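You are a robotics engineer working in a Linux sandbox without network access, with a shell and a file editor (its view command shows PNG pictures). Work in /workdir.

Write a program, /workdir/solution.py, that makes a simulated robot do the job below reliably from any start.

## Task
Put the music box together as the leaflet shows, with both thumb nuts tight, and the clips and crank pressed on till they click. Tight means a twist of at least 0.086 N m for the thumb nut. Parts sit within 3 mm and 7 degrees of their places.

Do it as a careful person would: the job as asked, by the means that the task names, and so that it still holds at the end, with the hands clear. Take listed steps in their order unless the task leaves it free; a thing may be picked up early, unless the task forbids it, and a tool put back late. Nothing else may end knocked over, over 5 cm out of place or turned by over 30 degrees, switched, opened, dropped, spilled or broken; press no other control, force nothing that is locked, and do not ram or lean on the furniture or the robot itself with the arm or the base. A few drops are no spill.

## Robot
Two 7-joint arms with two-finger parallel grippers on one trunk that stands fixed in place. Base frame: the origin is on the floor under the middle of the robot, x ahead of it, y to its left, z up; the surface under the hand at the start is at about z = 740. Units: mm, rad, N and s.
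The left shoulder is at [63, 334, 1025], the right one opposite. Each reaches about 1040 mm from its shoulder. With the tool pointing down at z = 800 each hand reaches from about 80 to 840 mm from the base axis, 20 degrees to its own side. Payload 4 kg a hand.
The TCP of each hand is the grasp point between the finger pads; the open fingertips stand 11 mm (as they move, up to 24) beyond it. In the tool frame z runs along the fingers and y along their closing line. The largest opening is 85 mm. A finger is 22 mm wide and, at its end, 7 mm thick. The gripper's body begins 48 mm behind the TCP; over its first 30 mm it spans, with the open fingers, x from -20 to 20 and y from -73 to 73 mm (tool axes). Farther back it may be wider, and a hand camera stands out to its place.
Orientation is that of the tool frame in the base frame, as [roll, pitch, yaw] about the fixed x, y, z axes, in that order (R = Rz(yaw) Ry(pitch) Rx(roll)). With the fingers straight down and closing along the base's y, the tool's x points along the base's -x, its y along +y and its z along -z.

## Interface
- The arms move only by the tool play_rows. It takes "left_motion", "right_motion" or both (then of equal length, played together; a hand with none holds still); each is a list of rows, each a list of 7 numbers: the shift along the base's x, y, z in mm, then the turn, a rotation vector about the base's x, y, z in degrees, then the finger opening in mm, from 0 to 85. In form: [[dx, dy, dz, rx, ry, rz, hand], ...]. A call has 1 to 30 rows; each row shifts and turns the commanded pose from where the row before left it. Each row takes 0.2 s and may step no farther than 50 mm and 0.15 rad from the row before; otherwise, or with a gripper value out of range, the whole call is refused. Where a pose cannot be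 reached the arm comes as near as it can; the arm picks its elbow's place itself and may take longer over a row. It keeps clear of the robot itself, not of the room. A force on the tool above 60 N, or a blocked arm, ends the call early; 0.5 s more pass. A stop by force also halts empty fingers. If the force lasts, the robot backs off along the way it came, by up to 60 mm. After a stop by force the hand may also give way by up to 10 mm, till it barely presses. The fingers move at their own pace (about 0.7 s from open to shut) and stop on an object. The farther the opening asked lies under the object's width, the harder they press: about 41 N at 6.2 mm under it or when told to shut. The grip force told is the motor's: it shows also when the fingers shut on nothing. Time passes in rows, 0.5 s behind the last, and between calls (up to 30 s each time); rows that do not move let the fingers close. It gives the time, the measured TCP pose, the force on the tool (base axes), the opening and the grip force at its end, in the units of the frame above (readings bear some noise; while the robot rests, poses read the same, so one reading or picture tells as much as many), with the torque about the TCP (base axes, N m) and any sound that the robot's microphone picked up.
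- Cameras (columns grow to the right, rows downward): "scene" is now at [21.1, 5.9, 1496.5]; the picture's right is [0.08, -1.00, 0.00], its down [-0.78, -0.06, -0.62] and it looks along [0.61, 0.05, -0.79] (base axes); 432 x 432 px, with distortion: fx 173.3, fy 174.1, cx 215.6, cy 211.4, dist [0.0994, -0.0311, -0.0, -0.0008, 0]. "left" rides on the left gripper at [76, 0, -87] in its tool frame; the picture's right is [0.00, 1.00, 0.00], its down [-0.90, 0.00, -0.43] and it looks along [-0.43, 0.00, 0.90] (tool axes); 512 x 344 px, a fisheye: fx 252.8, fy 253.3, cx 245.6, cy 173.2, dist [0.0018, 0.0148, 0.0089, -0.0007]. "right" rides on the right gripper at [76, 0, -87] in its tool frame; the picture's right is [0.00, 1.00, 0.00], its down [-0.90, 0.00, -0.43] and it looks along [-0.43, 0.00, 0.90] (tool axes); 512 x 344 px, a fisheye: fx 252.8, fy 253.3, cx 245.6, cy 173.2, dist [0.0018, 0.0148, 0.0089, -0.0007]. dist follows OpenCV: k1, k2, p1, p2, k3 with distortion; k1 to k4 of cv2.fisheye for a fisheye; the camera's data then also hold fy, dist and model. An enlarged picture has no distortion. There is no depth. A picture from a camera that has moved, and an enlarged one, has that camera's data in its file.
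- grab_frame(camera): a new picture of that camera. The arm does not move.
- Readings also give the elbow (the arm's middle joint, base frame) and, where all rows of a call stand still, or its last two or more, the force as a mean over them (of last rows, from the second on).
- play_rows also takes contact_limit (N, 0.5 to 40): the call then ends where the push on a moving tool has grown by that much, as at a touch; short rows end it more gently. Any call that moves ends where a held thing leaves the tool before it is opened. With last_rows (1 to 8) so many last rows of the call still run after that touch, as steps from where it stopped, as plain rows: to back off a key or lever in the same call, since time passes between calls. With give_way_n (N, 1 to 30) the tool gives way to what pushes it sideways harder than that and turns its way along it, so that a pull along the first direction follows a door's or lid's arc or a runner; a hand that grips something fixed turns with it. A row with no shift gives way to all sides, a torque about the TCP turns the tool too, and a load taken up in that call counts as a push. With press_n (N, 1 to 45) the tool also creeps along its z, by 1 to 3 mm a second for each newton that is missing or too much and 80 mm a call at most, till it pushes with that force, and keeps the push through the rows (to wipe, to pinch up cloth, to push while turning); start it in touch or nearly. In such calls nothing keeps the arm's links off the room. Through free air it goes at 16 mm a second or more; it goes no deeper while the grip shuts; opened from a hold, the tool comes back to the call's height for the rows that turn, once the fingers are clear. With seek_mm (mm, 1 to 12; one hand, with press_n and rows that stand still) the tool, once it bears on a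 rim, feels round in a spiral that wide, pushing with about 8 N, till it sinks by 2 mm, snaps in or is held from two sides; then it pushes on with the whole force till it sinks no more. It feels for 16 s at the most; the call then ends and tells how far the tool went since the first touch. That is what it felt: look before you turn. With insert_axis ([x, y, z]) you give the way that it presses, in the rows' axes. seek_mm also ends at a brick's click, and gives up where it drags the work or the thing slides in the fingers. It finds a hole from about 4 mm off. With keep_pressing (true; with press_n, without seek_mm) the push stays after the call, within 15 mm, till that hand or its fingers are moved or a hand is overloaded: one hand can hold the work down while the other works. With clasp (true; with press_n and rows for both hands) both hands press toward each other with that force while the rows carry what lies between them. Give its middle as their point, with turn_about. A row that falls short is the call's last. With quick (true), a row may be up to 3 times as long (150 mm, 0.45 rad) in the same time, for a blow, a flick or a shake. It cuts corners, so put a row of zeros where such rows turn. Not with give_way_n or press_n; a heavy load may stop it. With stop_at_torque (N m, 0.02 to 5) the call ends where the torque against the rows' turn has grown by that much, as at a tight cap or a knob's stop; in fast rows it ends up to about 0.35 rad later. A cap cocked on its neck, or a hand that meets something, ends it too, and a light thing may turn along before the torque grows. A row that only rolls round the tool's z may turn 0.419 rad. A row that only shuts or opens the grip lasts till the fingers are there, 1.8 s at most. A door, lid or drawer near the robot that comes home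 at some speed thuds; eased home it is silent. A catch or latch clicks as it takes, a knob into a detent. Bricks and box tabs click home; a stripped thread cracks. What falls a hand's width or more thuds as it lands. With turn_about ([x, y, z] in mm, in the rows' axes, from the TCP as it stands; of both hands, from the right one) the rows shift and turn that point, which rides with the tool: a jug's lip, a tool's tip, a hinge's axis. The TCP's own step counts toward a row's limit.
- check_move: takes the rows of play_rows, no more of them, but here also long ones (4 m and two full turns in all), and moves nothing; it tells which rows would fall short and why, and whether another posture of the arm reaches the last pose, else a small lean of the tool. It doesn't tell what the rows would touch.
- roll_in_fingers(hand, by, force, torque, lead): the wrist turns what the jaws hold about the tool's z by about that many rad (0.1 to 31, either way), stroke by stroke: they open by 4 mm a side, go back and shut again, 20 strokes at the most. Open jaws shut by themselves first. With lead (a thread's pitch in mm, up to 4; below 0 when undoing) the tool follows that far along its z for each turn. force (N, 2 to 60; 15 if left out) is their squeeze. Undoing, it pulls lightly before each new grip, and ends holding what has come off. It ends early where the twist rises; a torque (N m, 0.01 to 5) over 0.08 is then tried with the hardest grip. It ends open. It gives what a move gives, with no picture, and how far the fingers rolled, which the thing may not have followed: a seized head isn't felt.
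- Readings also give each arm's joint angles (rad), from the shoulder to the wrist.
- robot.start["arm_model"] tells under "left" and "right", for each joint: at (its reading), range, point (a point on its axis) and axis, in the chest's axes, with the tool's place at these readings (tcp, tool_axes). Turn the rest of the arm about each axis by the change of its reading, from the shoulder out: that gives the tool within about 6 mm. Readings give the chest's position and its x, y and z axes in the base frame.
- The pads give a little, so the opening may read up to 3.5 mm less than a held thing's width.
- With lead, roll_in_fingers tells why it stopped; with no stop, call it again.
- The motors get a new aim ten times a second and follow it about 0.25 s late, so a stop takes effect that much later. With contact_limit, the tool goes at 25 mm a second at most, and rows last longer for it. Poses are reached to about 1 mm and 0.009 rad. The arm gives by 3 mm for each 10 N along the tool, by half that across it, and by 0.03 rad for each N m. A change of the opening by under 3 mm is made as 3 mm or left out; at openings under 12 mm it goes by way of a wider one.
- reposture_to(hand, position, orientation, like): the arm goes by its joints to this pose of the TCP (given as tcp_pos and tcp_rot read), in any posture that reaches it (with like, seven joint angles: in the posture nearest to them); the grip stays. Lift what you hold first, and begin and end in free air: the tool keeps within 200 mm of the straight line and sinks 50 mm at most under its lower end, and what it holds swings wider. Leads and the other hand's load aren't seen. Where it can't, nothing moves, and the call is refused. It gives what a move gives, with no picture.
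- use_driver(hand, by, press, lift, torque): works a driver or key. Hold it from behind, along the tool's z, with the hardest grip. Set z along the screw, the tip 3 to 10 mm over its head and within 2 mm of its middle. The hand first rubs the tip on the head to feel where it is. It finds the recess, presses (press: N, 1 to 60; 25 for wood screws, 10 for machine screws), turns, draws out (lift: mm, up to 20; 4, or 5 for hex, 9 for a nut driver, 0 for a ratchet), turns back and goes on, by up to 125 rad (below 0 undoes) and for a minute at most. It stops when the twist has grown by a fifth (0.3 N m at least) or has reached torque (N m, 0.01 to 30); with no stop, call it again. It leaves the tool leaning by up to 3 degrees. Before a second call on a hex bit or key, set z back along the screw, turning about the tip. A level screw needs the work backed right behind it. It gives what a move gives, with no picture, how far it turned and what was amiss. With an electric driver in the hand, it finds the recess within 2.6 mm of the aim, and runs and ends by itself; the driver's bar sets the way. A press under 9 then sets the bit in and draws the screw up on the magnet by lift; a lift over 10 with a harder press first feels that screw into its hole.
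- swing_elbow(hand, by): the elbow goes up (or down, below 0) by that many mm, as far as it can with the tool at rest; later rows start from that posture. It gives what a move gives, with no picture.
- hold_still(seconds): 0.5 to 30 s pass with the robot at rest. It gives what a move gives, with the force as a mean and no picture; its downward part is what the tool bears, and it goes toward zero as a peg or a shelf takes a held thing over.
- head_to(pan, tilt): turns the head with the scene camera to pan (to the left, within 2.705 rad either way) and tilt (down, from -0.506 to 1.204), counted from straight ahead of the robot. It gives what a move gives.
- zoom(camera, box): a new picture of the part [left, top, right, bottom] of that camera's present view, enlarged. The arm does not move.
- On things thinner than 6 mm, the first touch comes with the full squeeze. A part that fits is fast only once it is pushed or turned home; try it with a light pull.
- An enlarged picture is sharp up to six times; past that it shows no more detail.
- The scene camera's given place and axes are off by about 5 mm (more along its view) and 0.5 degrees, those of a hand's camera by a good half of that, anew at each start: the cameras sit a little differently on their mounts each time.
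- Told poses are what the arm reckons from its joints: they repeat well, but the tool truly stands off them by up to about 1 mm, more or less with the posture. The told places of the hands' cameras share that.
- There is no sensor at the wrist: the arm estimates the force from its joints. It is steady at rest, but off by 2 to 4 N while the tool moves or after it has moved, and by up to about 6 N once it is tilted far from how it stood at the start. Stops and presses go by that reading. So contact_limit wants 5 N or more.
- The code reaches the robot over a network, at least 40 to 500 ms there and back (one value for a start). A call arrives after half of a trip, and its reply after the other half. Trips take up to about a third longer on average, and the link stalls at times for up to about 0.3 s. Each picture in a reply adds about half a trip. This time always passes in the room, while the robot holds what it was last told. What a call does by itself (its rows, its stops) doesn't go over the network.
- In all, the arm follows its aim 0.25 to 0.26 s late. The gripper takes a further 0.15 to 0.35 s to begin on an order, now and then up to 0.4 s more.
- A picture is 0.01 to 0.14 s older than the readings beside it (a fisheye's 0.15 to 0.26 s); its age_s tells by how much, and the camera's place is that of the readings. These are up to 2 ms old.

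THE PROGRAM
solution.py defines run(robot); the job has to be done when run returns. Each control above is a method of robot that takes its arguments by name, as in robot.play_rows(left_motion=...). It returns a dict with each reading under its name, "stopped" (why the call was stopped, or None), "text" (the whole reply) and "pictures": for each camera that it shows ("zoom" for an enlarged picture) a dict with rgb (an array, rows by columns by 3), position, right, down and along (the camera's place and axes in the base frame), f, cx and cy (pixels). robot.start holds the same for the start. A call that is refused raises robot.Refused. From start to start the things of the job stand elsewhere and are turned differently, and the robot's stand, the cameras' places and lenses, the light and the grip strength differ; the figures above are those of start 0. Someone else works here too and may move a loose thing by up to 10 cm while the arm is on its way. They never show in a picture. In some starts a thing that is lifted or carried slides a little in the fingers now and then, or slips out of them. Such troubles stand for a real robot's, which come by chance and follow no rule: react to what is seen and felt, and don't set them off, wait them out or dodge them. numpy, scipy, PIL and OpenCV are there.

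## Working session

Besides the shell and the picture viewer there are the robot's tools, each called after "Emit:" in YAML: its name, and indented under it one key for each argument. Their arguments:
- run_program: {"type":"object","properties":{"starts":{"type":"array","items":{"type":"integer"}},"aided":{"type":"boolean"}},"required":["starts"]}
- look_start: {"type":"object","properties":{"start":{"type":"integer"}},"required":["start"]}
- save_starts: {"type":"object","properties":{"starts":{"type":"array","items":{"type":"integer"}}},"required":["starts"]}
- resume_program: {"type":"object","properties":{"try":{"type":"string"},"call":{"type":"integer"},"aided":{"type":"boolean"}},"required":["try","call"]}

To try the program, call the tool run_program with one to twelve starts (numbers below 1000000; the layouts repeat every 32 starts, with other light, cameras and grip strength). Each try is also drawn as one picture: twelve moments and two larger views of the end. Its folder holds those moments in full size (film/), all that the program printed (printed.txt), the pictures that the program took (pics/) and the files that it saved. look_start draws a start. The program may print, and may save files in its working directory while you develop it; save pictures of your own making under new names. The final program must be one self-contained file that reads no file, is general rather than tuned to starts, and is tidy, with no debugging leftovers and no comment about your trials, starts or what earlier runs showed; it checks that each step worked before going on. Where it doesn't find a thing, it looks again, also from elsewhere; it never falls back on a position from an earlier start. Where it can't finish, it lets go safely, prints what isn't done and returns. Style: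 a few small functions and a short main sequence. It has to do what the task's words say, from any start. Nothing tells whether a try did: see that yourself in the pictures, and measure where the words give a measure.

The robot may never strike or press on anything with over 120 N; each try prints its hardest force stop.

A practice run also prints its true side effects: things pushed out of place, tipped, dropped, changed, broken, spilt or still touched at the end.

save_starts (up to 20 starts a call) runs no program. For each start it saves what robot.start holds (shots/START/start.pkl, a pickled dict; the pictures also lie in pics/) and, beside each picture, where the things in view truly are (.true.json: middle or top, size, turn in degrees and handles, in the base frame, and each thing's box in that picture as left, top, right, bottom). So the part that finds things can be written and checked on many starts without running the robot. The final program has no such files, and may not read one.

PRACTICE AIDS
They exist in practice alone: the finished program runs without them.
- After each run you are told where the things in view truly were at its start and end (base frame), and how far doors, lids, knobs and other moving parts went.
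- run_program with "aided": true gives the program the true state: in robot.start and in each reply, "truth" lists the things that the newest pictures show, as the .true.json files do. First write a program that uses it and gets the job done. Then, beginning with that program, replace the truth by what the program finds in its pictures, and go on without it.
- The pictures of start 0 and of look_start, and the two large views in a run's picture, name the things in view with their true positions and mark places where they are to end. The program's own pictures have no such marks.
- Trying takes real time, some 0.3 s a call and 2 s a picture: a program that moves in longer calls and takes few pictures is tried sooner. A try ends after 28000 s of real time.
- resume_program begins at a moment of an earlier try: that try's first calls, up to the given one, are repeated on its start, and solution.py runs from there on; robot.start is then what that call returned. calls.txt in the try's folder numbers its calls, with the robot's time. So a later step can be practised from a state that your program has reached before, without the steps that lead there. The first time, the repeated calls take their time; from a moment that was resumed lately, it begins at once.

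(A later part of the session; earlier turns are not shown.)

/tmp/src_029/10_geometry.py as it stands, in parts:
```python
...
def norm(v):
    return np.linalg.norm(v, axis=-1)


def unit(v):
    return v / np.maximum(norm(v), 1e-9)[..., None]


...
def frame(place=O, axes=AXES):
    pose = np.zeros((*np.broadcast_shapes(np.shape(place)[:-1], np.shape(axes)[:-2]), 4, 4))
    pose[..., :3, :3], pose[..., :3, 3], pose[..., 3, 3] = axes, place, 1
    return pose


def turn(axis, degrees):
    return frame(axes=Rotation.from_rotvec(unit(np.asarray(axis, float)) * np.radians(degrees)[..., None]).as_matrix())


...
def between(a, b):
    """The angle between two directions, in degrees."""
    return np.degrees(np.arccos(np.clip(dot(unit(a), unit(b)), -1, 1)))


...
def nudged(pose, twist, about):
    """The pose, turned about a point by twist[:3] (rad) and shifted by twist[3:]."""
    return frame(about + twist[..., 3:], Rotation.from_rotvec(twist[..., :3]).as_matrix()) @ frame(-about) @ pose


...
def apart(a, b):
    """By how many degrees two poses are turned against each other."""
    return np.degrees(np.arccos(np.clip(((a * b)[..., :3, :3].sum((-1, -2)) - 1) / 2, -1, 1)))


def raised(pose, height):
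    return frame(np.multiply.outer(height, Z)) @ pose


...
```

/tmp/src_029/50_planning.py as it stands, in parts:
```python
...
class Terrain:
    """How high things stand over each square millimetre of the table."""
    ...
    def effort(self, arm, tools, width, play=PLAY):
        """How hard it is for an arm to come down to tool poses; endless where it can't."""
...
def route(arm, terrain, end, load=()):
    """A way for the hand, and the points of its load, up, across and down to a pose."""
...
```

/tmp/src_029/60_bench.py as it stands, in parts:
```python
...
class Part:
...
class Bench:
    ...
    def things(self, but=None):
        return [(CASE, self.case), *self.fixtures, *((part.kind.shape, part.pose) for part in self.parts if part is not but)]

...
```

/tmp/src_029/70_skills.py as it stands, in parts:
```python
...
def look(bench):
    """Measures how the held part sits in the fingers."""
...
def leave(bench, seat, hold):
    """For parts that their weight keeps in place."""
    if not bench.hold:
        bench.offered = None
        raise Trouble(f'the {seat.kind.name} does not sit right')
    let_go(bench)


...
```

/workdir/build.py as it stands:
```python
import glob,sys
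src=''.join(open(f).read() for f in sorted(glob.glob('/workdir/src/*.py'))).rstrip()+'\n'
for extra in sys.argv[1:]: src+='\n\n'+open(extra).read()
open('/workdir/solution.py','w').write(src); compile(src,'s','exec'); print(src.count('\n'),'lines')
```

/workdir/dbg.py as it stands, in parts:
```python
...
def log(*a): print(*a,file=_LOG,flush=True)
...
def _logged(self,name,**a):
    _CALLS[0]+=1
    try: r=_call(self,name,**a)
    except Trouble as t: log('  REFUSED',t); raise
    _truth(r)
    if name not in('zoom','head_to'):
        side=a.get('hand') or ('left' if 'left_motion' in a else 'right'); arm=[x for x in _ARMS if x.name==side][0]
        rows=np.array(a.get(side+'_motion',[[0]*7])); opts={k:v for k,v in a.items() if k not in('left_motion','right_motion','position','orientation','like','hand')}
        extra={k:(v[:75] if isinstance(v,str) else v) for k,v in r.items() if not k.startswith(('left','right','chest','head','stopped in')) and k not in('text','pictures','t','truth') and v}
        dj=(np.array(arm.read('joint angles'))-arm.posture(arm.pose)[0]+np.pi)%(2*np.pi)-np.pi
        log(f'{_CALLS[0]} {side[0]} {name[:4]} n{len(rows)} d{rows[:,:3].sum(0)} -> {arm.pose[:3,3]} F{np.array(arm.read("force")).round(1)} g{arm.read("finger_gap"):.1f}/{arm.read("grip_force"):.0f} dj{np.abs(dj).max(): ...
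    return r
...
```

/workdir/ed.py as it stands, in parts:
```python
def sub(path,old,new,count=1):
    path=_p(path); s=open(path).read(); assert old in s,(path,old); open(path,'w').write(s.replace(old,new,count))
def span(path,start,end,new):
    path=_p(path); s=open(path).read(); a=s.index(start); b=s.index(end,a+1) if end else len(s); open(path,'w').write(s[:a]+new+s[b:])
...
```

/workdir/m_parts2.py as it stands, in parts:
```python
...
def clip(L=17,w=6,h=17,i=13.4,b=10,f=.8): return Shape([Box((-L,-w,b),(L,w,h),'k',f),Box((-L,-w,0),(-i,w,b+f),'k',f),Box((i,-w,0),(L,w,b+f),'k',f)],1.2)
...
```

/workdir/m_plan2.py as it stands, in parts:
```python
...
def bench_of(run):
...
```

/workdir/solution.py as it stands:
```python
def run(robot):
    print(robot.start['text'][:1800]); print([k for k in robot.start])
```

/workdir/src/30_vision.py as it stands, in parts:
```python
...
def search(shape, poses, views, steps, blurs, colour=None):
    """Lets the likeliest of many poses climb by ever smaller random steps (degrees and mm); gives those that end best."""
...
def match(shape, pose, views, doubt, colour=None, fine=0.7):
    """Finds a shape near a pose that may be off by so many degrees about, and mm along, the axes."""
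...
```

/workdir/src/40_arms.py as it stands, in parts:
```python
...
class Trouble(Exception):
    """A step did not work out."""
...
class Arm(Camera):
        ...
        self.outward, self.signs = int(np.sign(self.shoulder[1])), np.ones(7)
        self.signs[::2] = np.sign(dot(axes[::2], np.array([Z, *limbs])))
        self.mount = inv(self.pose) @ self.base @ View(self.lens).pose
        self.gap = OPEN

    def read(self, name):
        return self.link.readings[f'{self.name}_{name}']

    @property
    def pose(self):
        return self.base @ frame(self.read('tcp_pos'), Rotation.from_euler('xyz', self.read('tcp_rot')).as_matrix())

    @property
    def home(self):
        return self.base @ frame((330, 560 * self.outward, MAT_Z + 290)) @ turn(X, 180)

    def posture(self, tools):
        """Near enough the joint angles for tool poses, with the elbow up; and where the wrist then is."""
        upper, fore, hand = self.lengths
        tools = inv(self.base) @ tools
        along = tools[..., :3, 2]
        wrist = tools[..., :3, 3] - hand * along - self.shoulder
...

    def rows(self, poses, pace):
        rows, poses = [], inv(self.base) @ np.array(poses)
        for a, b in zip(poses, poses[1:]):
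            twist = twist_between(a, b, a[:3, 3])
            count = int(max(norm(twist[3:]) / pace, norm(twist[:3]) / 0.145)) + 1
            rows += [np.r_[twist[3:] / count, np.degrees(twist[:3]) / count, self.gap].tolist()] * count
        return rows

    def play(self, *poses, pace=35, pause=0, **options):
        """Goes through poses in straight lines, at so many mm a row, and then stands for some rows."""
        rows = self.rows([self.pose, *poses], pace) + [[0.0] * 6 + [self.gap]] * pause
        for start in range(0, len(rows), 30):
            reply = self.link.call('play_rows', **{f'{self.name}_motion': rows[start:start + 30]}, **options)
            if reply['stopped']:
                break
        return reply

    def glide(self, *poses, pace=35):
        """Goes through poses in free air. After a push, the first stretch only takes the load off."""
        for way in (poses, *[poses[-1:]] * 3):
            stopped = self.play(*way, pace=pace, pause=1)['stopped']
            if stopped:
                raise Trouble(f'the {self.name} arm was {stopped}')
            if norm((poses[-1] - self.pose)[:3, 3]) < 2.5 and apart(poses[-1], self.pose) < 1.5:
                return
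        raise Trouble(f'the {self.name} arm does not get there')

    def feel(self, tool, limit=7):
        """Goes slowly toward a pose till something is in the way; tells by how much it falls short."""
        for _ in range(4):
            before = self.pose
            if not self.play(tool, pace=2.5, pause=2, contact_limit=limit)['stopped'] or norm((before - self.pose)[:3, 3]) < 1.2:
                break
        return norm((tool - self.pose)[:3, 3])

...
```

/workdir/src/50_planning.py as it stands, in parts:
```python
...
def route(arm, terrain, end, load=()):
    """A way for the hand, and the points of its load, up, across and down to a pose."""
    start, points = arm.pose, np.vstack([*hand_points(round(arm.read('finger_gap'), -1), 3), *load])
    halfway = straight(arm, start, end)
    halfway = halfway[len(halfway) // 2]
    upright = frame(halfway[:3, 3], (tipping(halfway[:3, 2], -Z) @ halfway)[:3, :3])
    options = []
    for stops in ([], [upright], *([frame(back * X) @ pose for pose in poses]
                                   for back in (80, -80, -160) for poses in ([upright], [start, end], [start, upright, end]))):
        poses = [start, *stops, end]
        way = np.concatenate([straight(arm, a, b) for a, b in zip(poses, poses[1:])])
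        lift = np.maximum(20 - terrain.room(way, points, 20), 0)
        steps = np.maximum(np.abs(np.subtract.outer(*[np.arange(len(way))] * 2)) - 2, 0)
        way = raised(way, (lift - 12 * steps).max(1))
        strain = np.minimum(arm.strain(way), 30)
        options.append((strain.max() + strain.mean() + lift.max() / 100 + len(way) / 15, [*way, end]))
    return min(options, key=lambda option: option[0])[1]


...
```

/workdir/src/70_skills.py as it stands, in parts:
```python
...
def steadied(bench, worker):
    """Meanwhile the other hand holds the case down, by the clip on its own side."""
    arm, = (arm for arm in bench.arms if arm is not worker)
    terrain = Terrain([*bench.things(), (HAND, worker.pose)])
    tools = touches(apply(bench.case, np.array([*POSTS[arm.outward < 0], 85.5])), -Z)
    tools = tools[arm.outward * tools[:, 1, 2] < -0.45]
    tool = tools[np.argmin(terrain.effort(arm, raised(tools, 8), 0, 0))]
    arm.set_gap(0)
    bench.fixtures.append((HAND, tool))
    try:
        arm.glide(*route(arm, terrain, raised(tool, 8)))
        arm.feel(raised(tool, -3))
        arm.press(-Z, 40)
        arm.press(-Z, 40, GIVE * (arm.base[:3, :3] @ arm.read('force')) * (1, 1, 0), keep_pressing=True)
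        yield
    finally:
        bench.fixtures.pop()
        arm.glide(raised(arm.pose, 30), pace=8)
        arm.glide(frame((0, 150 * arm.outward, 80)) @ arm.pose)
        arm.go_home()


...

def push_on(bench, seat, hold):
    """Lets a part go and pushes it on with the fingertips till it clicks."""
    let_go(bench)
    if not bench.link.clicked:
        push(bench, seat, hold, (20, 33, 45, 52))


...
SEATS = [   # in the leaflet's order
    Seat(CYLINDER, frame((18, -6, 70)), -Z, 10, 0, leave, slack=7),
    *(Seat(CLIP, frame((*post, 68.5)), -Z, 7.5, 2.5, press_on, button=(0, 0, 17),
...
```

```bash
cd /workdir && rm -f v/a.png; python3 mont.py v/a.png 3 0.9 runs/032_start58/d026.jpg runs/032_start58/d029.jpg runs/032_start58/d031.jpg; awk '/===== fill pin/,/===== fill bear/' runs/032_start58/log.txt | grep -E "match case|press_n|'contact_limit': 7|match cyl.* (7|8)[0-9]\.[0-9 ]*\] moved" | cut -c1-125; grep -n -A12 "^CYLINDER" src/20_parts.py; grep -n -B1 -A22 "^CASE" src/20_parts.py
```

```text
86 l play n14 d[  0.31  -0.02 -29.46] -> [ 52.03 342.22  33.07] F[ 1.5 -2.2 -1.7] g45.1/0 dj0.39 {'contact_limit': 7} 
  d23 match case 0.78 at [-0.27 -1.36 43.38] moved [-0.12 -1.36  0.88] [ 0.49 -0.18 -0.38]
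  d25 match case 0.81 at [-0.25 -2.37 43.84] moved [-0.12 -1.37  1.34] [0.12 0.15 0.12]
  d26 match cylinder 0.74 at [ 18.57 -36.01  83.59] moved [-0.03 -0.01  0.09] [-0.12  0.    0.  ]
  d27 match case 0.79 at [-0.34 -2.23 43.96] moved [0.02 0.06 1.46] [0.07 0.01 0.02]
100 l play n12 d[  0.    0.  -18.8] -> [17.94  5.58 88.87] F[0.  0.1 1.5] g31.1/34 dj0.39 {'contact_limit': 7} {'stopped': 's
101 l play n7 d[0. 0. 0.] -> [16.98  4.85 82.87] F[ 0.8  0.4 -0.1] g31.1/34 dj0.39 {'press_n': 10, 'insert_axis': [1.10612448
  d28 match case 0.82 at [ 0.57 -2.38 44.05] moved [ 0.91 -0.21  1.55] [ 0.05 -0.06  0.12]
  d29 match cylinder 0.70 at [ 20.1  -36.14  74.24] moved [ 1.49 -0.2   3.5 ] [-1.56  0.    1.19]
  d30 match case 0.78 at [ 0.01 -2.51 44.1 ] moved [-0.6  -0.16  1.6 ] [-0.07 -0.13 -0.11]
  d31 match cylinder 0.75 at [ 17.59 -37.28  79.18] moved [-0.37 -1.24  8.32] [-4.98  0.02 -0.33]
  d32 match case 0.85 at [ 0.81 -1.1  43.45] moved [0.71 1.46 0.95] [ 0.11 -0.41  0.04]
  d34 match cylinder 0.78 at [ 17.86 -36.85  78.37] moved [-1.19 -1.22 -0.22] [0.06 0.01 0.14]
128 l play n15 d[  0.15   0.19 -30.62] -> [18.09  6.37 82.77] F[ 0.2 -1.4  1. ] g45.1/0 dj0.64 {'contact_limit': 7} 
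  d37 match case 0.80 at [ 0.23 -2.29 43.69] moved [-0.88 -1.28  1.19] [-0.05  0.26 -0.04]
  d39 match case 0.81 at [ 0.   -2.41 44.16] moved [-0.03 -0.08  1.66] [ 0.11  0.03 -0.02]
  d40 match cylinder 0.74 at [ 18.32 -35.91  84.11] moved [ 0.01 -0.05  0.19] [-0.15  0.    0.03]
  d41 match case 0.79 at [-0.2  -2.27 44.21] moved [-0.18  0.05  1.71] [ 0.04 -0.01 -0.01]
142 l play n12 d[  0.    0.  -18.8] -> [18.47  6.05 88.57] F[-0.5  0.3 -1. ] g31.5/35 dj0.61 {'contact_limit': 7} {'stopped':
143 l play n7 d[0. 0. 0.] -> [17.49  6.42 82.37] F[-0.1 -1.5 -1.4] g31.5/35 dj0.60 {'press_n': 10, 'insert_axis': [1.16285143
  d42 match case 0.81 at [ 1.2  -1.05 43.43] moved [1.39 1.19 0.93] [ 0.07 -0.36  0.21]
  d43 match cylinder 0.63 at [ 17.43 -35.2   73.54] moved [-1.72 -0.6   3.02] [ 1.43  0.   -1.53]
  d44 match case 0.80 at [-1.03 -0.23 42.91] moved [-2.49  0.77  0.41] [ 0.49 -0.09 -0.09]
  d45 match cylinder 0.76 at [ 17.17 -34.64  78.51] moved [ 0.17 -0.64  8.58] [-5.01  0.01  0.5 ]
  d46 match case 0.84 at [ 1.09 -0.82 43.49] moved [ 2.05 -0.95  0.99] [ 0.07 -0.4  -0.05]
  d48 match cylinder 0.80 at [ 17.88 -36.64  79.11] moved [-1.22 -1.63  0.35] [-0.46  0.01  0.1 ]
170 l play n15 d[  0.6   -0.04 -30.15] -> [17.23  6.94 84.77] F[ 0.6 -2.8 -2. ] g45.1/0 dj0.64 {'contact_limit': 7} 
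  d51 match case 0.79 at [ 0.33 -2.23 43.67] moved [-1.06 -1.46  1.17] [ 0.12  0.38 -0.07]
  d53 match case 0.79 at [-0.03 -2.42 44.22] moved [-0.09 -0.29  1.72] [ 0.12  0.   -0.04]
  d54 match cylinder 0.76 at [ 18.53 -36.02  83.44] moved [0.02 0.03 0.11] [-0.24  0.   -0.01]
  d55 match case 0.79 at [ 0.01 -2.37 44.1 ] moved [ 0.05 -0.03  1.6 ] [ 0.13 -0.02  0.  ]
184 l play n12 d[  0.    0.  -18.8] -> [18.57  6.04 90.27] F[ 1.8 -2.8  0.2] g31.5/35 dj0.62 {'contact_limit': 7} {'stopped':
185 l play n7 d[0. 0. 0.] -> [17.74  7.   84.47] F[ 1.3 -2.4 -1.5] g31.5/35 dj0.62 {'press_n': 10, 'insert_axis': [1.08717998
  d56 match case 0.81 at [ 1.82 -1.82 43.98] moved [1.79 0.45 1.48] [ 0.14 -0.14  0.13]
  d57 match cylinder 0.71 at [ 20.08 -35.71  71.21] moved [ 0.28 -0.27  0.53] [ 0.35 -0.    0.51]
62:CYLINDER = Kind('pin cylinder', Shape([
63-    rod(O, 1, -119, 64, 2.4, 'steel'), rod(O, 1, -51.5, 51.2, 5.1, 'steel'),
64-    rod(O, 1, -42.2, 37.9, 15.7, 'brass'), rod(O, 1, 37.9, 42.7, 17.8, 'brass')], 2.5, rough=0.6),
65-    'brass', turn(Y, np.arange(0, 360, 30)), [Z], [], [((0, y, 0), [X], 31.4) for y in (0, -15, 15)], Y)
66-CLIP = Kind('bearing clip', Shape([
67-    Box((-16.7, -6, 7.5), (16.7, 6, 17), 'black', 1), *mirrored((13.2, -6, 0), (16.7, 6, 9), 0, 'black', 0.8)], 1.2),
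68-    'black', spins(2), [Y, Z, -Z, X], [],
69-    [((0, 0, 9), [X], 33.4), ((3, 0, 11), [Y, -Y], 12), ((0, 0, 12.25), [Z, -Z], 9.5), ((12, 0, 8.5), [Z, -Z], 17)])
70-FLYWHEEL = Kind('flywheel', Shape([
71-    Lathe(O, 2, [(0, 1.7), (0.6, 2.35), (24, 2.35)], 'steel'),
72-    rod(O, 2, 24, 36, 11, 'red', 1), rod(O, 2, 36, 38, 3, 'red')], 1.2),
73-    'red', spins(24), [unit(X + 0.37 * Z)], [Z, X, -Z],
74-    [((0, 0, 30), [Y], 22), ((8, 0, 30), [Z, -Z], 12), ((0, 0, 10), [Y], 4.7)], Z)
48-
49:CASE = Shape([
50-    Box((-68, -105, 3), (68, 105, 39), 'walnut', 3), Box((-49.9, -85, 37), (49.9, 85, 45.9), 'steel', 0.8),
51-    Panel((-68, -27.6, 8.4), (-68, 27.6, 32), -X), Panel((-68.3, -94.3, 14.5), (-68.3, -38, 27.3), -X),
52-    Lathe((*BUSH, 0), 2, [(45.9, 7.85), (62, 7)], 'steel'), Hole((*BUSH, 62), Z, 2.55),
53-    *(Lathe((*stud, 0), 2, [(45.9, 2.87), (81.2, 2.87), (82, 2.1)], 'steel') for stud in STUDS),
54-    *(Box((x + a, y - 3.9, 45.9), (x + b, y + 3.9, top), 'steel', 0.5)
55-      for x, y in POSTS for a, b, top in ((-13, -3.3, 76), (-3.3, 3.3, 67), (3.3, 12.8, 76)))], 3)
56-BOARD = Shape([
57-    Box((-205, -420, -8), (115, 420, -0.3), 'pine', 2), Box((-199, -414, -1), (109, 414, 0), 'mat'),
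58-    Box((-155, -205, 0), (-125, -175, 14), 'pine'), rod((-125, -275, 0), 2, 0, 10, 2.8, 'pine'),
59-    Box((-137, -375, 0), (-87, -335, 3), 'pine'), *(Box((-157, y, 0), (-108, y + 8, 8), 'pine') for y in (194, 218)),
60-    *(Box((x, y, 0), (x + 11, y + 8, 28), 'pine') for x in (40, 59) for y in (270, 382))], 5)
61-LEAFLET = Shape([Box((0, -210.5, 0), (2, 210.5, 301), 'steel')], 5)
62-CYLINDER = Kind('pin cylinder', Shape([
63-    rod(O, 1, -119, 64, 2.4, 'steel'), rod(O, 1, -51.5, 51.2, 5.1, 'steel'),
64-    rod(O, 1, -42.2, 37.9, 15.7, 'brass'), rod(O, 1, 37.9, 42.7, 17.8, 'brass')], 2.5, rough=0.6),
65-    'brass', turn(Y, np.arange(0, 360, 30)), [Z], [], [((0, y, 0), [X], 31.4) for y in (0, -15, 15)], Y)
66-CLIP = Kind('bearing clip', Shape([
67-    Box((-16.7, -6, 7.5), (16.7, 6, 17), 'black', 1), *mirrored((13.2, -6, 0), (16.7, 6, 9), 0, 'black', 0.8)], 1.2),
68-    'black', spins(2), [Y, Z, -Z, X], [],
69-    [((0, 0, 9), [X], 33.4), ((3, 0, 11), [Y, -Y], 12), ((0, 0, 12.25), [Z, -Z], 9.5), ((12, 0, 8.5), [Z, -Z], 17)])
70-FLYWHEEL = Kind('flywheel', Shape([
71-    Lathe(O, 2, [(0, 1.7), (0.6, 2.35), (24, 2.35)], 'steel'),
```

View /workdir/v/a.png

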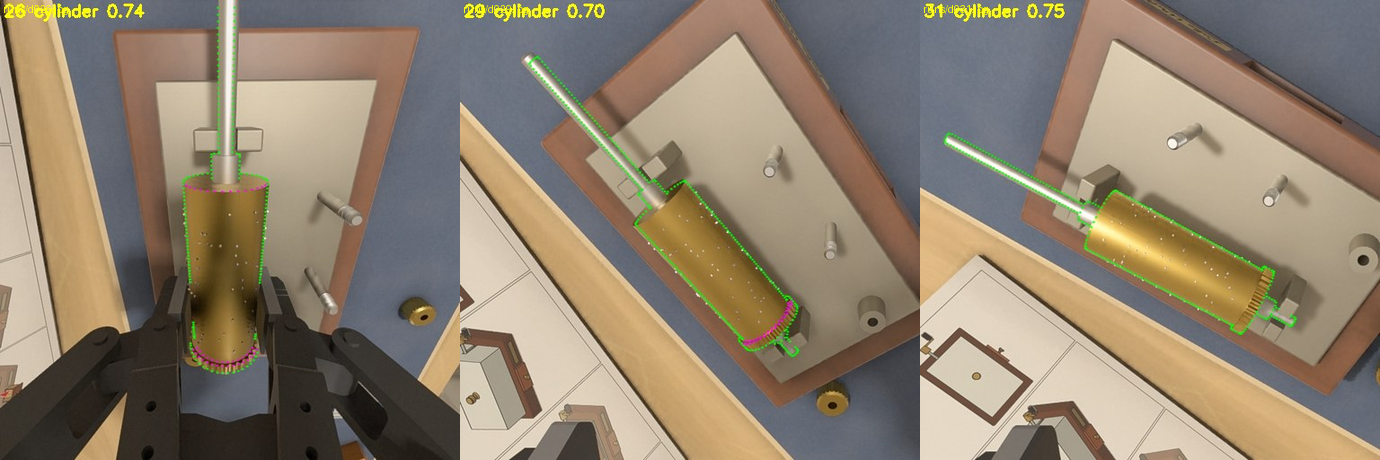

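```bash
cd /workdir && cat > m_ins.py <<'E'
import re,glob,sys,numpy as np
num=lambda s:np.array(s.split(),float)
name,ax=sys.argv[1],int(sys.argv[2])
for f in sorted(glob.glob('runs/*/log.txt')):
    if int(f[5:8])<int(sys.argv[3]): continue
    secs=[s for s in open(f).read().split('===== ') if s.startswith('fill '+name)]
    for s in secs:
        line=f[5:8]+'/'+f[14:].split('/')[0]; last={}; holding=False
        for l in s.split('\n'):
            if l.startswith('PLAN'): line+=' |'+re.search(r'cost \S+ (\w)',l)[1]+'/'.join(re.search(r'tilts (\d+) (\d+)',l).groups())+('' if 'last=True' in l else 'rest')
            if l.startswith('TROUBLE'): line+=' T:'+l[-14:].replace(' ','_')
            m=re.match(r'(\d+) ([lr]) (\w+) n(\d+) d\[(.*?)\] -> \[(.*?)\] F\[(.*?)\] g([\d.]+)/(\d+)',l)
            if not m: continue
            p,d=num(m[6]),num(m[5])
            if float(m[8])>2 and int(m[9])>10 and m[2] in last:
                sg=-1 if ax==2 else 1
                if "'contact_limit': 7" in l and d[ax]*sg>3: line+=' %.0f%s'%((p-last[m[2]])[ax]*sg,'*' if 'stopped' in l else '')
                elif 'seek' in l or 'press_n' in l: line+=' s%.0f'%((p-last[m[2]])[ax]*sg)
            last[m[2]]=p
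        print(line)
E
python3 m_ins.py pin 2 19 | column -c 200
```

```text
bash: column: command not found
Exception ignored on flushing sys.stdout:
BrokenPipeError: [Errno 32] Broken pipe
```

```bash
cd /workdir && python3 m_ins.py pin 2 19 | paste -sd';'; echo; python3 m_ins.py trinket 0 21 | paste -sd';'; echo; python3 m_ins.py bearing 2 21 | paste -sd';'
```

```text
020/17 |l15/15 5* s9;020/19 |l15/15 13*;020/32 |l0/0 13*;020/33 |l29/30 13*;020/34 |l40/30 8* T:_not_sit_right |l35/30 5* s7;020/35 |l41/30 14*;020/36 |l15/15 5* s8;020/37 |l0/0 13*;020/40 |l45/45 T:in_the_fingers 20* |r45/45 13*;020/44 |l1/0 14*;020/48 |l1/0 13*;020/50 |l0/0 4* s10;021/38 |l15/15 13*;021/39 |l15/15 13*;021/41 |l15/15 13*;021/42 |l30/30 14*;021/43 |l41/30 8*;021/45 |l41/30 10* T:_not_sit_right |r25/30 4* s9;021/46 |l29/30 13*;021/47 |l41/30 13*;021/49 |l15/15 2* s7;021/51 |l15/15 4* s9;021/66 |l41/30 6* T:_not_sit_right |r25/30 12*;021/82 |l0/0 13*;032/24 |r52/45 13*;032/52 |l15/15 7*;032/53 |l30/30 13*;032/54 |r42/30 13*;032/55 |l41/30 12*;032/56 |r53/45 13*;032/57 |l30/30 12*;032/58 |l1/0 3* s6 T:_not_sit_right |l4/0 3* s6 T:_not_sit_right |l4/0 2* s6;032/59 |l14/15 4* s7;032/60 |l15/15 14*;032/61 |l41/30 14*;032/62 |l45/45 T:in_the_fingers 19 |r31/30 15*

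021/38 |r15/15rest |l1/0 3* 4* 4* 3* 38;021/39 |r3/0 38;021/41 |r2/0 3* 4* 3* 3* 38;021/42 |r10/0 3* 3* 4* 4* 4* 3* 3* 3* 4* T:does_not_go_in |r1/0 38;021/43 |r1/0 38;021/45 |r2/0 38;021/46 |r8/0 1* 4* 38;021/47 |r9/0 4* 4* 3* 3* 4* 4* 2* 3* 3* T:does_not_go_in |r2/0 39;021/49 |r8/0 38;021/51 |r2/0 38;021/66 |r4/0 T:e_measured_one |r4/0 39;021/82 |r3/0 3* 4* 3* 4* 3* 4* 3* 3* 3* T:does_not_go_in |r2/0 38;032/24 |r4/0 4* 4* 4* 4* 3* 4* 4* 4* 4* T:does_not_go_in |r1/0 4* 4* 4* 4* 4* 4* 4* 3* 4* T:does_not_go_in |r1/0 4* 4* 4* 38;032/52 |r4/0 4* 38;032/53 |r2/0 38;032/54 |r7/0 39;032/55 |r2/0 3* 4* 4* 39;032/56 |r4/0 38;032/57 |r5/0 0* 2* 2* 2* 2* 2* 2* 2* 3* T:does_not_go_in |r2/0 3* 38;032/58 |r9/0 38;032/60 |r3/0rest |r1/0 38;032/61 |r9/0 38;032/62 |r9/0 2* 4* 2* 38

021/38 |l46/45 9 s1 s1 s-0;021/38 |l6/0rest 20 |r54/45 8 s1 s1 s-0;021/39 |l14/15rest 20* |l32/60 9 s2 s1 s-0;021/39 |l44/45rest 19 |r39/60 9 s2 s0 s-1;021/41 |l29/60 T:r_where_it_was |l48/45 3* 9 s0 s0 s-2;021/41 |r1/0rest 19* -0* |r47/45 10 s2 s1 s-0;021/42 |l29/60 3* 9 s1 s1 s-0;021/42 |r31/60rest 20 |r21/60 8 s1 s1 s-0;021/43 |l33/60 2* 2* 1* 9 s0 s1 s-0;021/43 |l1/0rest 20* |r28/60 3* 9 s2 s0 s-1 T:ot_in_its_seat |r15/15 3* 9 s1 s0 s-0;021/45 |l33/60 8 s1 s1 s-0 T:ot_in_its_seat |l29/30 8 s1 s1 s-0;021/45 |l2/0rest 20* |r28/60 9 s1 s1 s-0;021/46 |l26/60 7* s4 s-0;021/46 |l1/0rest 19 |r46/45 9 s1 s1 s-0;021/47 |l31/60 3* 9 s2 s0 s-0;021/47 |l45/45 9 s1 s1 s-0;021/49 |l31/60 9 s1 s1 s-0;021/49 |r32/60 0* 7 s0 s0 s-1;021/51 |l2/0rest 20 |l32/60 9 s2 s-0;021/51 |l12/15rest 20 |r33/60 9 s1 s0 s-1;021/66 |l7/60 9 s2 s0 s-0 T:ot_in_its_seat |l45/45 8 s0 s1 s-0;021/66 |l14/15rest T:e_measured_one |r29/60 9 s2 s-0;021/82 |l44/45 9 s1 s1 s-0;021/82 |l0/0rest 20* |r28/60 2* 1* 3* 9 s1 s0 s-1;032/24 |l2/0rest 20 |l29/60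 9 s1 s1 s-0;032/24 |r48/45 9 s1 s1 s-0;032/52 |l29/60 4* 3* 9 s2 s-0;032/52 |l63/30 8 s2 s1 s-0;032/53 |l31/60 3* 2* 3* 3* 3* 2* 9 s1 s0 s-1;032/53 |l17/15rest 18* -0* |l44/45rest 19 |r54/45 2* 9 s1 s1 s-0;032/54 |l33/60 4 9 s2 s1 s-0;032/54 |r31/60 T:e_measured_one |r30/60 T:e_measured_one |r45/45 T:e_measured_one |r30/60 1* 2* 2* 9 s1 s1 s-0;032/55 |l7/15rest 19 |l32/60 8 s0 s1 s-0;032/55 |l29/60rest 19 |r44/45 T:r_where_it_was |r45/45 8 s2 s-0;032/56 |l30/60 2* 8 s1 s1 s-0;032/56 |r49/45 2* 2* 1* 1* 9 s0 s0 s-0;032/57 |l27/60 2* 9 s2 s-0;032/57 |l1/0rest 21 |r31/60 8 s1 s1 s-0;032/58 |l32/60 9 s2 s-0;032/58 |l2/0rest 19* -0 |r46/45 10 s1 s1 s-0;032/59 |l33/60 T:e_bearing_clip |l31/60 2* 3* 2* 9 s2 s-0;032/59 |l4/0rest T:e_measured_one |l7/0rest 21* |r54/45 9 s4 s0 s-0 T:ot_in_its_seat |r2/15 2* 2* 2* 2* 9 s0 s0 s-0;032/60 |l43/45 10 s1 s1 s-0;032/60 |r49/45 9 s2 s-0;032/61 |l30/60 9 s0 s0 s-0;032/61 |l30/30rest 19* |r48/45 8 s1 s1 s-0;032/62 |l31/60 10 s1 s0 s-1;032/62 |r45/45 8 s1 s1 s-0
```

```bash
cd /workdir && cat > e.py <<'E'
from ed import *
sub(40,'''            if reply['stopped']:
                break
        return reply
''','''            if reply['stopped'] or 'out of reach' in reply['text']:
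                break
        return reply
''')
span(40,'    def glide(self','    def feel(self','''    def glide(self, *poses, pace=35):
        """Goes through poses in free air. If it falls short, as after a push, it takes up the way from where it is."""
        poses = np.array(poses)
        for _ in range(5):
            stopped = self.play(*poses, pace=pace, pause=1)['stopped']
            if stopped:
                raise Trouble(f'the {self.name} arm was {stopped}')
            shifts, turns = (poses - self.pose)[:, :3, 3], apart(poses, self.pose)
            if norm(shifts[-1]) < 2.5 and turns[-1] < 1.5:
                return
            if dot(self.force, unit(shifts[-1])) < -15:
                raise Trouble(f'something is in the way of the {self.name} hand')
            poses = poses[min(np.argmin(norm(shifts) + 4 * turns) + 1, len(poses) - 1):]
        raise Trouble(f'the {self.name} arm does not get there')

''')
sub(40,'''    @property
    def home(self):''','''    @property
    def force(self):
        return self.base[:3, :3] @ self.read('force')

    @property
    def home(self):''')
sub(40,'''    def rows(self, poses, pace):''','''    def eased(self, tools):
        """Tool poses, leant a little toward the shoulder where they would stretch the arm too far."""
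        reach = (self.posture(tools)[1] - self.shoulder) @ self.base[:3, :3].T
        lean = np.clip((norm(reach) - self.lengths[:2].sum() + 10) / self.lengths[2], 0, 0.15)
        return nudged(tools, np.c_[lean[:, None] * unit(np.cross(tools[:, :3, 2], reach)), 0 * reach], tools[:, :3, 3])

    def rows(self, poses, pace):''')
sub(50,"way = raised(way, (lift - 12 * steps).max(1))","way = arm.eased(raised(way, (lift - 12 * steps).max(1)))")
sub(70,"GIVE * (arm.base[:3, :3] @ arm.read('force')) * (1, 1, 0)","GIVE * arm.force * (1, 1, 0)")
sub(70,'''def push_on(bench, seat, hold):''','''def lay_in(bench, seat, hold):
    """A cylinder that has tipped in the fingers has a collar on top of a post, and is first slid toward its low end."""
    if bench.hold:
        with suppress(Trouble):
            look(bench)
        axle = (hold.arm.pose @ inv(hold.grasp))[:3, 1]
        if abs(axle[2]) > 0.025:
            hold.arm.feel(frame(-2 * np.sign(axle[2]) * axle) @ hold.arm.pose)
    leave(bench, seat, hold)


def push_on(bench, seat, hold):''')
sub(70,"-Z, 10, 0, leave, slack=7)","-Z, 10, 0, lay_in, slack=7)")
E
python3 e.py; cat ed.py; sed -n '/def glide/,/def feel/p' src/40_arms.py | tail -5; grep -n "read('force')" src/*.py; python3 - <<'E'
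s=open('dbg.py').read()
s=s.replace("        dj=(np.array","        extra.update({'REACH':str(v)[:90] for k,v in r.items() if 'reach' in k})\n        dj=(np.array")
open('dbg.py','w').write(s)
E
cat > res.py <<'E'
# dev: only the first seats
del SEATS[1:]
E
cat m_plan2.py | head -30
```

```text
def sub(path,old,new,count=1):
    path=_p(path); s=open(path).read(); assert old in s,(path,old); open(path,'w').write(s.replace(old,new,count))
def span(path,start,end,new):
    path=_p(path); s=open(path).read(); a=s.index(start); b=s.index(end,a+1) if end else len(s); open(path,'w').write(s[:a]+new+s[b:])
def _p(p):
    import glob
    return glob.glob(f'/workdir/src/{p}*')[0] if isinstance(p,int) else p
                raise Trouble(f'something is in the way of the {self.name} hand')
            poses = poses[min(np.argmin(norm(shifts) + 4 * turns) + 1, len(poses) - 1):]
        raise Trouble(f'the {self.name} arm does not get there')

    def feel(self, tool, limit=7):
src/40_arms.py:69:        return self.base[:3, :3] @ self.read('force')
# plans on the scenes of a run
from dd import *
import sys,time,re
class R:
    def __init__(s,n): s.start=pickle.load(open(f'shots/{n%20}/start.pkl','rb'))
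SH={k.name.split()[-1]:k for k in KIT}
def bench_of(run):
    b=Bench(R(int(run.split('start')[1]))); T=open(f'runs/{run}/log.txt').read().split('===== fill')[0]
    d=max((rec(f'runs/{run}/d00{i}.pkl') for i in (1,2)),key=lambda d:d['score']); v=d['views'][0]; v.pose=inv(d['pose'])@v.pose
    for a in b.arms: a.base=inv(levelled(d['pose']))@a.base
    b.find_leaflet(v)
    for m in list(re.finditer(r' d(\d+) recognise (\w+) ([\d.]+)',T))[::-1]:
        p=Part(SH[m[2]],pickle.load(open(f'runs/{run}/d%03d.pkl'%int(m[1]),'rb'))['pose'],True); p.pose=p.kind.like(p.pose,frame())
        if float(m[3])>.55 and b.missing(p.kind) and not any(q.kind is p.kind and norm(q.middle-p.middle)<25 for q in b.parts): b.parts.append(p)
    return b
if __name__=='__main__':
  for s in sys.argv[1:]:
    b=bench_of(s); out=[]; t=time.time()
    for seat in SEATS:
        o=seat.kind.name.split()[-1][:3]
        for i in range(4):
            b.doubts=[]
            try: part,m=choose(b,seat)
            except Trouble as e:
                part=[p for p in b.parts if p.kind is seat.kind and not p.fitted][0]; o+=f' FAIL{part.middle.round()}up{part.pose[2,:3].round(1)}'; break
            o+=f' {m.arm.name[0]}{m.cost:.1f}'; part.pose=m.end
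            if m.last: break
        part.pose=seat.pose; part.fitted=True; out.append(o)
    print(s,f'{time.time()-t:.0f}s',apply(b.fixtures[1][1],150*Z).round(),'|'.join(out),flush=True)
```

```bash
cd /workdir && cat > m_route.py <<'E'
from m_plan2 import *
np.set_printoptions(precision=2,suppress=True,linewidth=200)
b=bench_of('032_start59')
b.parts.append(Part(CYLINDER,SEATS[0].pose,True,True))
def why(arm,way):
    j,w=arm.posture(np.array(way)); j=np.abs(j); sp=norm(w-arm.shoulder); full=arm.lengths[:2].sum()
    return {k for k,v in dict(far=sp>full-1,near=sp<245,j5=j[:,4]>3.0,j6=j[:,5]>2.04,j6s=j[:,5]<.1,j7=j[:,6]>3.05,x=w[:,0]<150).items() if v.any()}
terrain=Terrain(b.things()); rng=np.random.default_rng(1)
def rand_tools(arm,n):
    out=[]
    while len(out)<n:
        t=frame(np.c_[rng.uniform(-230,180,400),rng.uniform(-470,470,400),rng.choice([12,20,85],400)])@turn(Z,rng.uniform(0,360,400))@turn(Y,rng.uniform(-62,62,400))@turn(X,180)
        out+=list(t[terrain.effort(arm,t,30)<3.5])
    return out[:n]
import collections
for name,ease in(('old',lambda s,t:t),('new',Arm.eased)):
    Arm.eased=ease; c=collections.Counter(); rng=np.random.default_rng(1); low=0
    for arm in b.arms:
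        arm.link.readings[arm.name+'_finger_gap']=30
        T=rand_tools(arm,301)
        for a,e in zip(T,T[1:]):
            way=route(arm,terrain,raised(a,0)@frame() if 0 else raised(e,45)) if not setattr(type(arm),'pose',raised(a,30)) else 0
            c.update(why(arm,way))
    print(name,dict(c))
E
OMP_NUM_THREADS=1 python3 m_route.py; python3 build.py dbg.py res.py
```

```text
old {}
new {}
1944 lines
```

```bash
cd /workdir && sed -i 's/out+=list(t\[terrain.effort(arm,t,30)<3.5\])/e=terrain.effort(arm,t,30); out+=list(t[(e<9)\&((arm.strain(t)>1)|(rng.random(400)<.15))])/' m_route.py && cat >> m_route.py <<'E'
    arm=b.arms[1]; a=arm.base@frame((786.5,-7.7,790.),Rotation.from_euler('xyz',[-3.131,-.265,-.135]).as_matrix()); Arm.pose=a
    way=np.array(route(arm,terrain,frame((-283,80,10))@a)); print(why(arm,way),(norm(arm.posture(way)[1]-arm.shoulder)-arm.lengths[:2].sum())[:5],way[:4,2,3],between(-way[:4,:3,2],Z))
E
OMP_NUM_THREADS=1 python3 m_route.py
```

```text
old {'far': 1, 'j7': 1, 'j5': 1}
{'far'} [   3.81  -22.36  -50.25  -78.14 -105.65] [119.9  131.9  133.56 133.56] [15.2 15.2 15.2 15.2]
new {'far': 1, 'j7': 1, 'j5': 1}
set() [ -9.98 -18.4  -41.89 -64.61 -86.48] [117.92 131.03 132.14 133.25] [17.35 15.2  15.2  15.2 ]
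```

Emit:
run_program:
  starts: [58,34,45,66]

```text
start 58: the program ran to its end; ended at 268 s after 111 calls; force stops 0; side effects: none; picture: runs/034_start58/film.png
truly, at the start (base frame, mm): pin cylinder middle [627.0, 415.0, 772.0], turned 4.0 degrees; comb block middle [430.0, 450.0, 758.0], turned 40.0 degrees; steel comb middle [451.0, 310.0, 759.0], turned -86.0 degrees; flywheel middle [477.0, -129.0, 767.0], turned -172.0 degrees; trinket drawer middle [485.0, -293.0, 764.0], turned -165.0 degrees; clear cover middle [609.0, -207.0, 789.0], turned 90.0 degrees; bearing clip middle [571.0, 476.0, 754.0], turned -91.0 degrees; bearing clip middle [687.0, 327.0, 754.0], turned -5.0 degrees; thumb nut middle [433.0, 185.0, 755.0], turned 23.0 degrees; thumb nut middle [630.0, 250.0, 755.0], turned -79.0 degrees; crank middle [508.0, -178.0, 763.0], turned 125.0 degrees; music box case middle [595.0, 110.0, 789.0], turned -86.0 degrees; music box work board middle [550.0, 107.0, 758.0], turned -86.0 degrees
truly, at the end (base frame, mm): pin cylinder middle [616.0, 78.0, 818.0], turned 4.0 degrees; comb block middle [430.0, 450.0, 758.0], turned 40.0 degrees; steel comb middle [451.0, 310.0, 759.0], turned -86.0 degrees; flywheel middle [477.0, -129.0, 767.0], turned -172.0 degrees; trinket drawer middle [485.0, -293.0, 764.0], turned -165.0 degrees; clear cover middle [609.0, -207.0, 789.0], turned 90.0 degrees; bearing clip middle [571.0, 476.0, 754.0], turned -91.0 degrees; bearing clip middle [687.0, 327.0, 754.0], turned -5.0 degrees; thumb nut middle [433.0, 185.0, 755.0], turned 23.0 degrees; thumb nut middle [630.0, 250.0, 755.0], turned -79.0 degrees; crank middle [508.0, -178.0, 763.0], turned 125.0 degrees
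The music box is put together.

start 34: the program ran to its end; ended at 327 s after 134 calls; force stops 0; side effects: none; picture: runs/034_start34/film.png
truly, at the start (base frame, mm): pin cylinder middle [762.0, 317.0, 772.0], turned -2.0 degrees; comb block middle [514.0, 311.0, 758.0], turned 60.0 degrees; steel comb middle [576.0, 232.0, 759.0], turned -92.0 degrees; flywheel middle [512.0, -2.0, 767.0], turned 22.0 degrees; trinket drawer middle [521.0, -332.0, 765.0], turned -136.0 degrees; clear cover middle [800.0, -330.0, 788.0], turned -63.0 degrees; bearing clip middle [528.0, 451.0, 751.0], turned 88.0 degrees; bearing clip middle [811.0, 239.0, 754.0], turned 55.0 degrees; thumb nut middle [579.0, 164.0, 755.0], turned 5.0 degrees; thumb nut middle [527.0, 109.0, 755.0], turned -81.0 degrees; crank middle [654.0, -260.0, 763.0], turned -5.0 degrees; music box work board middle [652.0, 20.0, 758.0], turned -92.0 degrees; music box case middle [697.0, 18.0, 789.0], turned -92.0 degrees
truly, at the end (base frame, mm): pin cylinder middle [713.0, -17.0, 818.0], turned 178.0 degrees; comb block middle [514.0, 311.0, 758.0], turned 60.0 degrees; steel comb middle [576.0, 232.0, 759.0], turned -92.0 degrees; flywheel middle [512.0, -2.0, 767.0], turned 22.0 degrees; trinket drawer middle [521.0, -332.0, 765.0], turned -136.0 degrees; clear cover middle [800.0, -330.0, 788.0], turned -63.0 degrees; bearing clip middle [527.0, 451.0, 751.0], turned 88.0 degrees; bearing clip middle [811.0, 239.0, 754.0], turned 55.0 degrees; thumb nut middle [579.0, 164.0, 755.0], turned 5.0 degrees; thumb nut middle [527.0, 109.0, 755.0], turned -81.0 degrees; crank middle [654.0, -260.0, 763.0], turned -5.0 degrees
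The music box is put together.

start 45: the program ran to its end; ended at 272 s after 109 calls; force stops 0; side effects: none; picture: runs/034_start45/film.png
truly, at the start (base frame, mm): pin cylinder middle [770.0, 319.0, 772.0], turned -4.0 degrees; comb block middle [521.0, 394.0, 758.0], turned -177.0 degrees; steel comb middle [581.0, 242.0, 759.0], turned -94.0 degrees; flywheel middle [499.0, 56.0, 767.0], turned 91.0 degrees; trinket drawer middle [500.0, -372.0, 761.0], turned 80.0 degrees; clear cover middle [682.0, -356.0, 789.0], turned 177.0 degrees; bearing clip middle [702.0, 179.0, 754.0], turned -70.0 degrees; bearing clip middle [638.0, 398.0, 754.0], turned 149.0 degrees; thumb nut middle [529.0, 236.0, 755.0], turned 151.0 degrees; thumb nut middle [841.0, 268.0, 748.0], turned -66.0 degrees; crank middle [577.0, -223.0, 763.0], turned -126.0 degrees; music box work board middle [648.0, 26.0, 758.0], turned -94.0 degrees; music box case middle [693.0, 22.0, 789.0], turned -94.0 degrees
truly, at the end (base frame, mm): pin cylinder middle [709.0, -13.0, 818.0], turned 176.0 degrees; comb block middle [521.0, 394.0, 758.0], turned -177.0 degrees; steel comb middle [581.0, 242.0, 759.0], turned -94.0 degrees; flywheel middle [499.0, 56.0, 767.0], turned 91.0 degrees; trinket drawer middle [500.0, -372.0, 761.0], turned 80.0 degrees; clear cover middle [682.0, -356.0, 789.0], turned 177.0 degrees; bearing clip middle [702.0, 179.0, 754.0], turned -70.0 degrees; bearing clip middle [638.0, 398.0, 754.0], turned 149.0 degrees; thumb nut middle [529.0, 236.0, 755.0], turned 151.0 degrees; thumb nut middle [841.0, 268.0, 748.0], turned -66.0 degrees; crank middle [577.0, -223.0, 763.0], turned -126.0 degrees
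The music box is put together.

start 66: the program ran to its end; ended at 273 s after 118 calls; force stops 0; side effects: none; picture: runs/034_start66/film.png
truly, at the start (base frame, mm): pin cylinder middle [762.0, 317.0, 772.0], turned -2.0 degrees; comb block middle [514.0, 311.0, 758.0], turned 60.0 degrees; steel comb middle [576.0, 232.0, 759.0], turned -92.0 degrees; flywheel middle [512.0, -2.0, 767.0], turned 22.0 degrees; trinket drawer middle [521.0, -332.0, 765.0], turned -136.0 degrees; clear cover middle [800.0, -330.0, 788.0], turned -63.0 degrees; bearing clip middle [528.0, 451.0, 751.0], turned 88.0 degrees; bearing clip middle [811.0, 239.0, 754.0], turned 55.0 degrees; thumb nut middle [579.0, 164.0, 755.0], turned 5.0 degrees; thumb nut middle [527.0, 109.0, 755.0], turned -81.0 degrees; crank middle [654.0, -260.0, 763.0], turned -5.0 degrees; music box work board middle [652.0, 20.0, 758.0], turned -92.0 degrees; music box case middle [697.0, 18.0, 789.0], turned -92.0 degrees
truly, at the end (base frame, mm): pin cylinder middle [714.0, -17.0, 818.0], turned 178.0 degrees; comb block middle [514.0, 311.0, 758.0], turned 60.0 degrees; steel comb middle [576.0, 232.0, 759.0], turned -92.0 degrees; flywheel middle [512.0, -2.0, 767.0], turned 22.0 degrees; trinket drawer middle [521.0, -332.0, 765.0], turned -136.0 degrees; clear cover middle [800.0, -330.0, 788.0], turned -63.0 degrees; bearing clip middle [528.0, 451.0, 751.0], turned 88.0 degrees; bearing clip middle [811.0, 239.0, 754.0], turned 55.0 degrees; thumb nut middle [579.0, 164.0, 755.0], turned 5.0 degrees; thumb nut middle [527.0, 109.0, 755.0], turned -81.0 degrees; crank middle [654.0, -260.0, 763.0], turned -5.0 degrees
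The music box is put together.
```

```bash
cd /workdir && python3 m_ins.py pin 2 34; for s in 58 34 66; do awk '/===== fill pin/,0' runs/034_start$s/log.txt | grep -v "match case" | grep -A4 -m1 " -18.8\]" | cut -c1-135; done
```

```text
034/34 |l42/30 12*
034/45 |l41/30 13*
034/58 |l1/0 5* s8
034/66 |l41/30 12*
100 l play n12 d[  0.    0.  -18.8] -> [17.76  6.99 87.33] F[-0.9 -0.7 -1.9] g31.5/35 dj0.37 {'contact_limit': 7} {'stopped': 'stopped 
101 l play n7 d[0. 0. 0.] -> [17.68  7.4  79.63] F[-0.9 -0.6  0.8] g31.5/35 dj0.37 {'press_n': 10, 'insert_axis': [1.4401850551023307e-
  d28 match cylinder 0.73 at [ 18.07 -35.11  71.5 ] moved [0.14 0.08 0.19] [-0.17 -0.    0.15]
103 l play n3 d[0. 0. 0.] -> [17.68  7.3  79.63] F[-0.9 -0.5  1.4] g38.5/0 dj0.37  
104 l play n15 d[-0.05 -0.   30.  ] -> [ 17.7    7.6  109.43] F[ 1.2 -0.1 -2.1] g38.5/0 dj0.37 {'contact_limit': 15} 
124 l play n12 d[ -0.   -0.  -18.8] -> [19.37 14.78 89.04] F[ 0.2 -0.1  0.7] g32.0/37 dj0.13 {'contact_limit': 7} {'stopped': 'stopped 
  d31 match cylinder 0.73 at [ 19.44 -32.92  70.8 ] moved [-0.09 -0.    0.02] [-0.21 -0.   -0.24]
126 l play n3 d[0. 0. 0.] -> [19.37 14.78 89.04] F[0.3 0.1 0.6] g38.8/0 dj0.13  
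127 l play n14 d[-0.16  0.01 30.  ] -> [ 19.37  14.78 119.54] F[1.2 0.9 0.1] g38.8/0 dj0.13 {'contact_limit': 15} 
128 l play n10 d[-61.21  43.93 110.78] -> [-43.34  56.03 229.14] F[ 1.1 -1.  -0.2] g38.8/0 dj0.04  
108 l play n12 d[ -0.    0.  -18.8] -> [19.55 17.79 85.41] F[ 0.4 -1.4 -0.5] g32.0/40 dj0.15 {'contact_limit': 7} {'stopped': 'stopped 
  d30 match cylinder 0.65 at [ 19.26 -33.76  72.51] moved [-0.01 -0.02  0.05] [-0.23  0.   -0.03]
110 l play n3 d[0. 0. 0.] -> [19.55 17.79 85.41] F[ 0.5 -1.7 -0.8] g38.8/0 dj0.15  
111 l play n15 d[ 0.26 -0.01 30.  ] -> [ 19.56  17.49 115.41] F[ 0.  -1.7 -0.9] g38.8/0 dj0.14 {'contact_limit': 15} 
112 l play n14 d[-85.29  15.71 118.09] -> [-66.03  30.64 233.41] F[ 1.   0.3 -0.9] g38.8/0 dj0.07  
```

```bash
cd /workdir && cat > res.py <<'E'
# dev: only the cylinder, aimed off
del SEATS[1:]
_insert=insert; _once=[1]
def insert(bench,seat,end):
    off=(-1.5 if inv(bench.arms[0].base)[1,3]>60 else 1.7) if _once and _once.pop() else 0
    log('OFF',off); _insert(bench,seat,frame(off*Y)@end)
E
python3 build.py dbg.py res.py
```

```text
1948 lines
```

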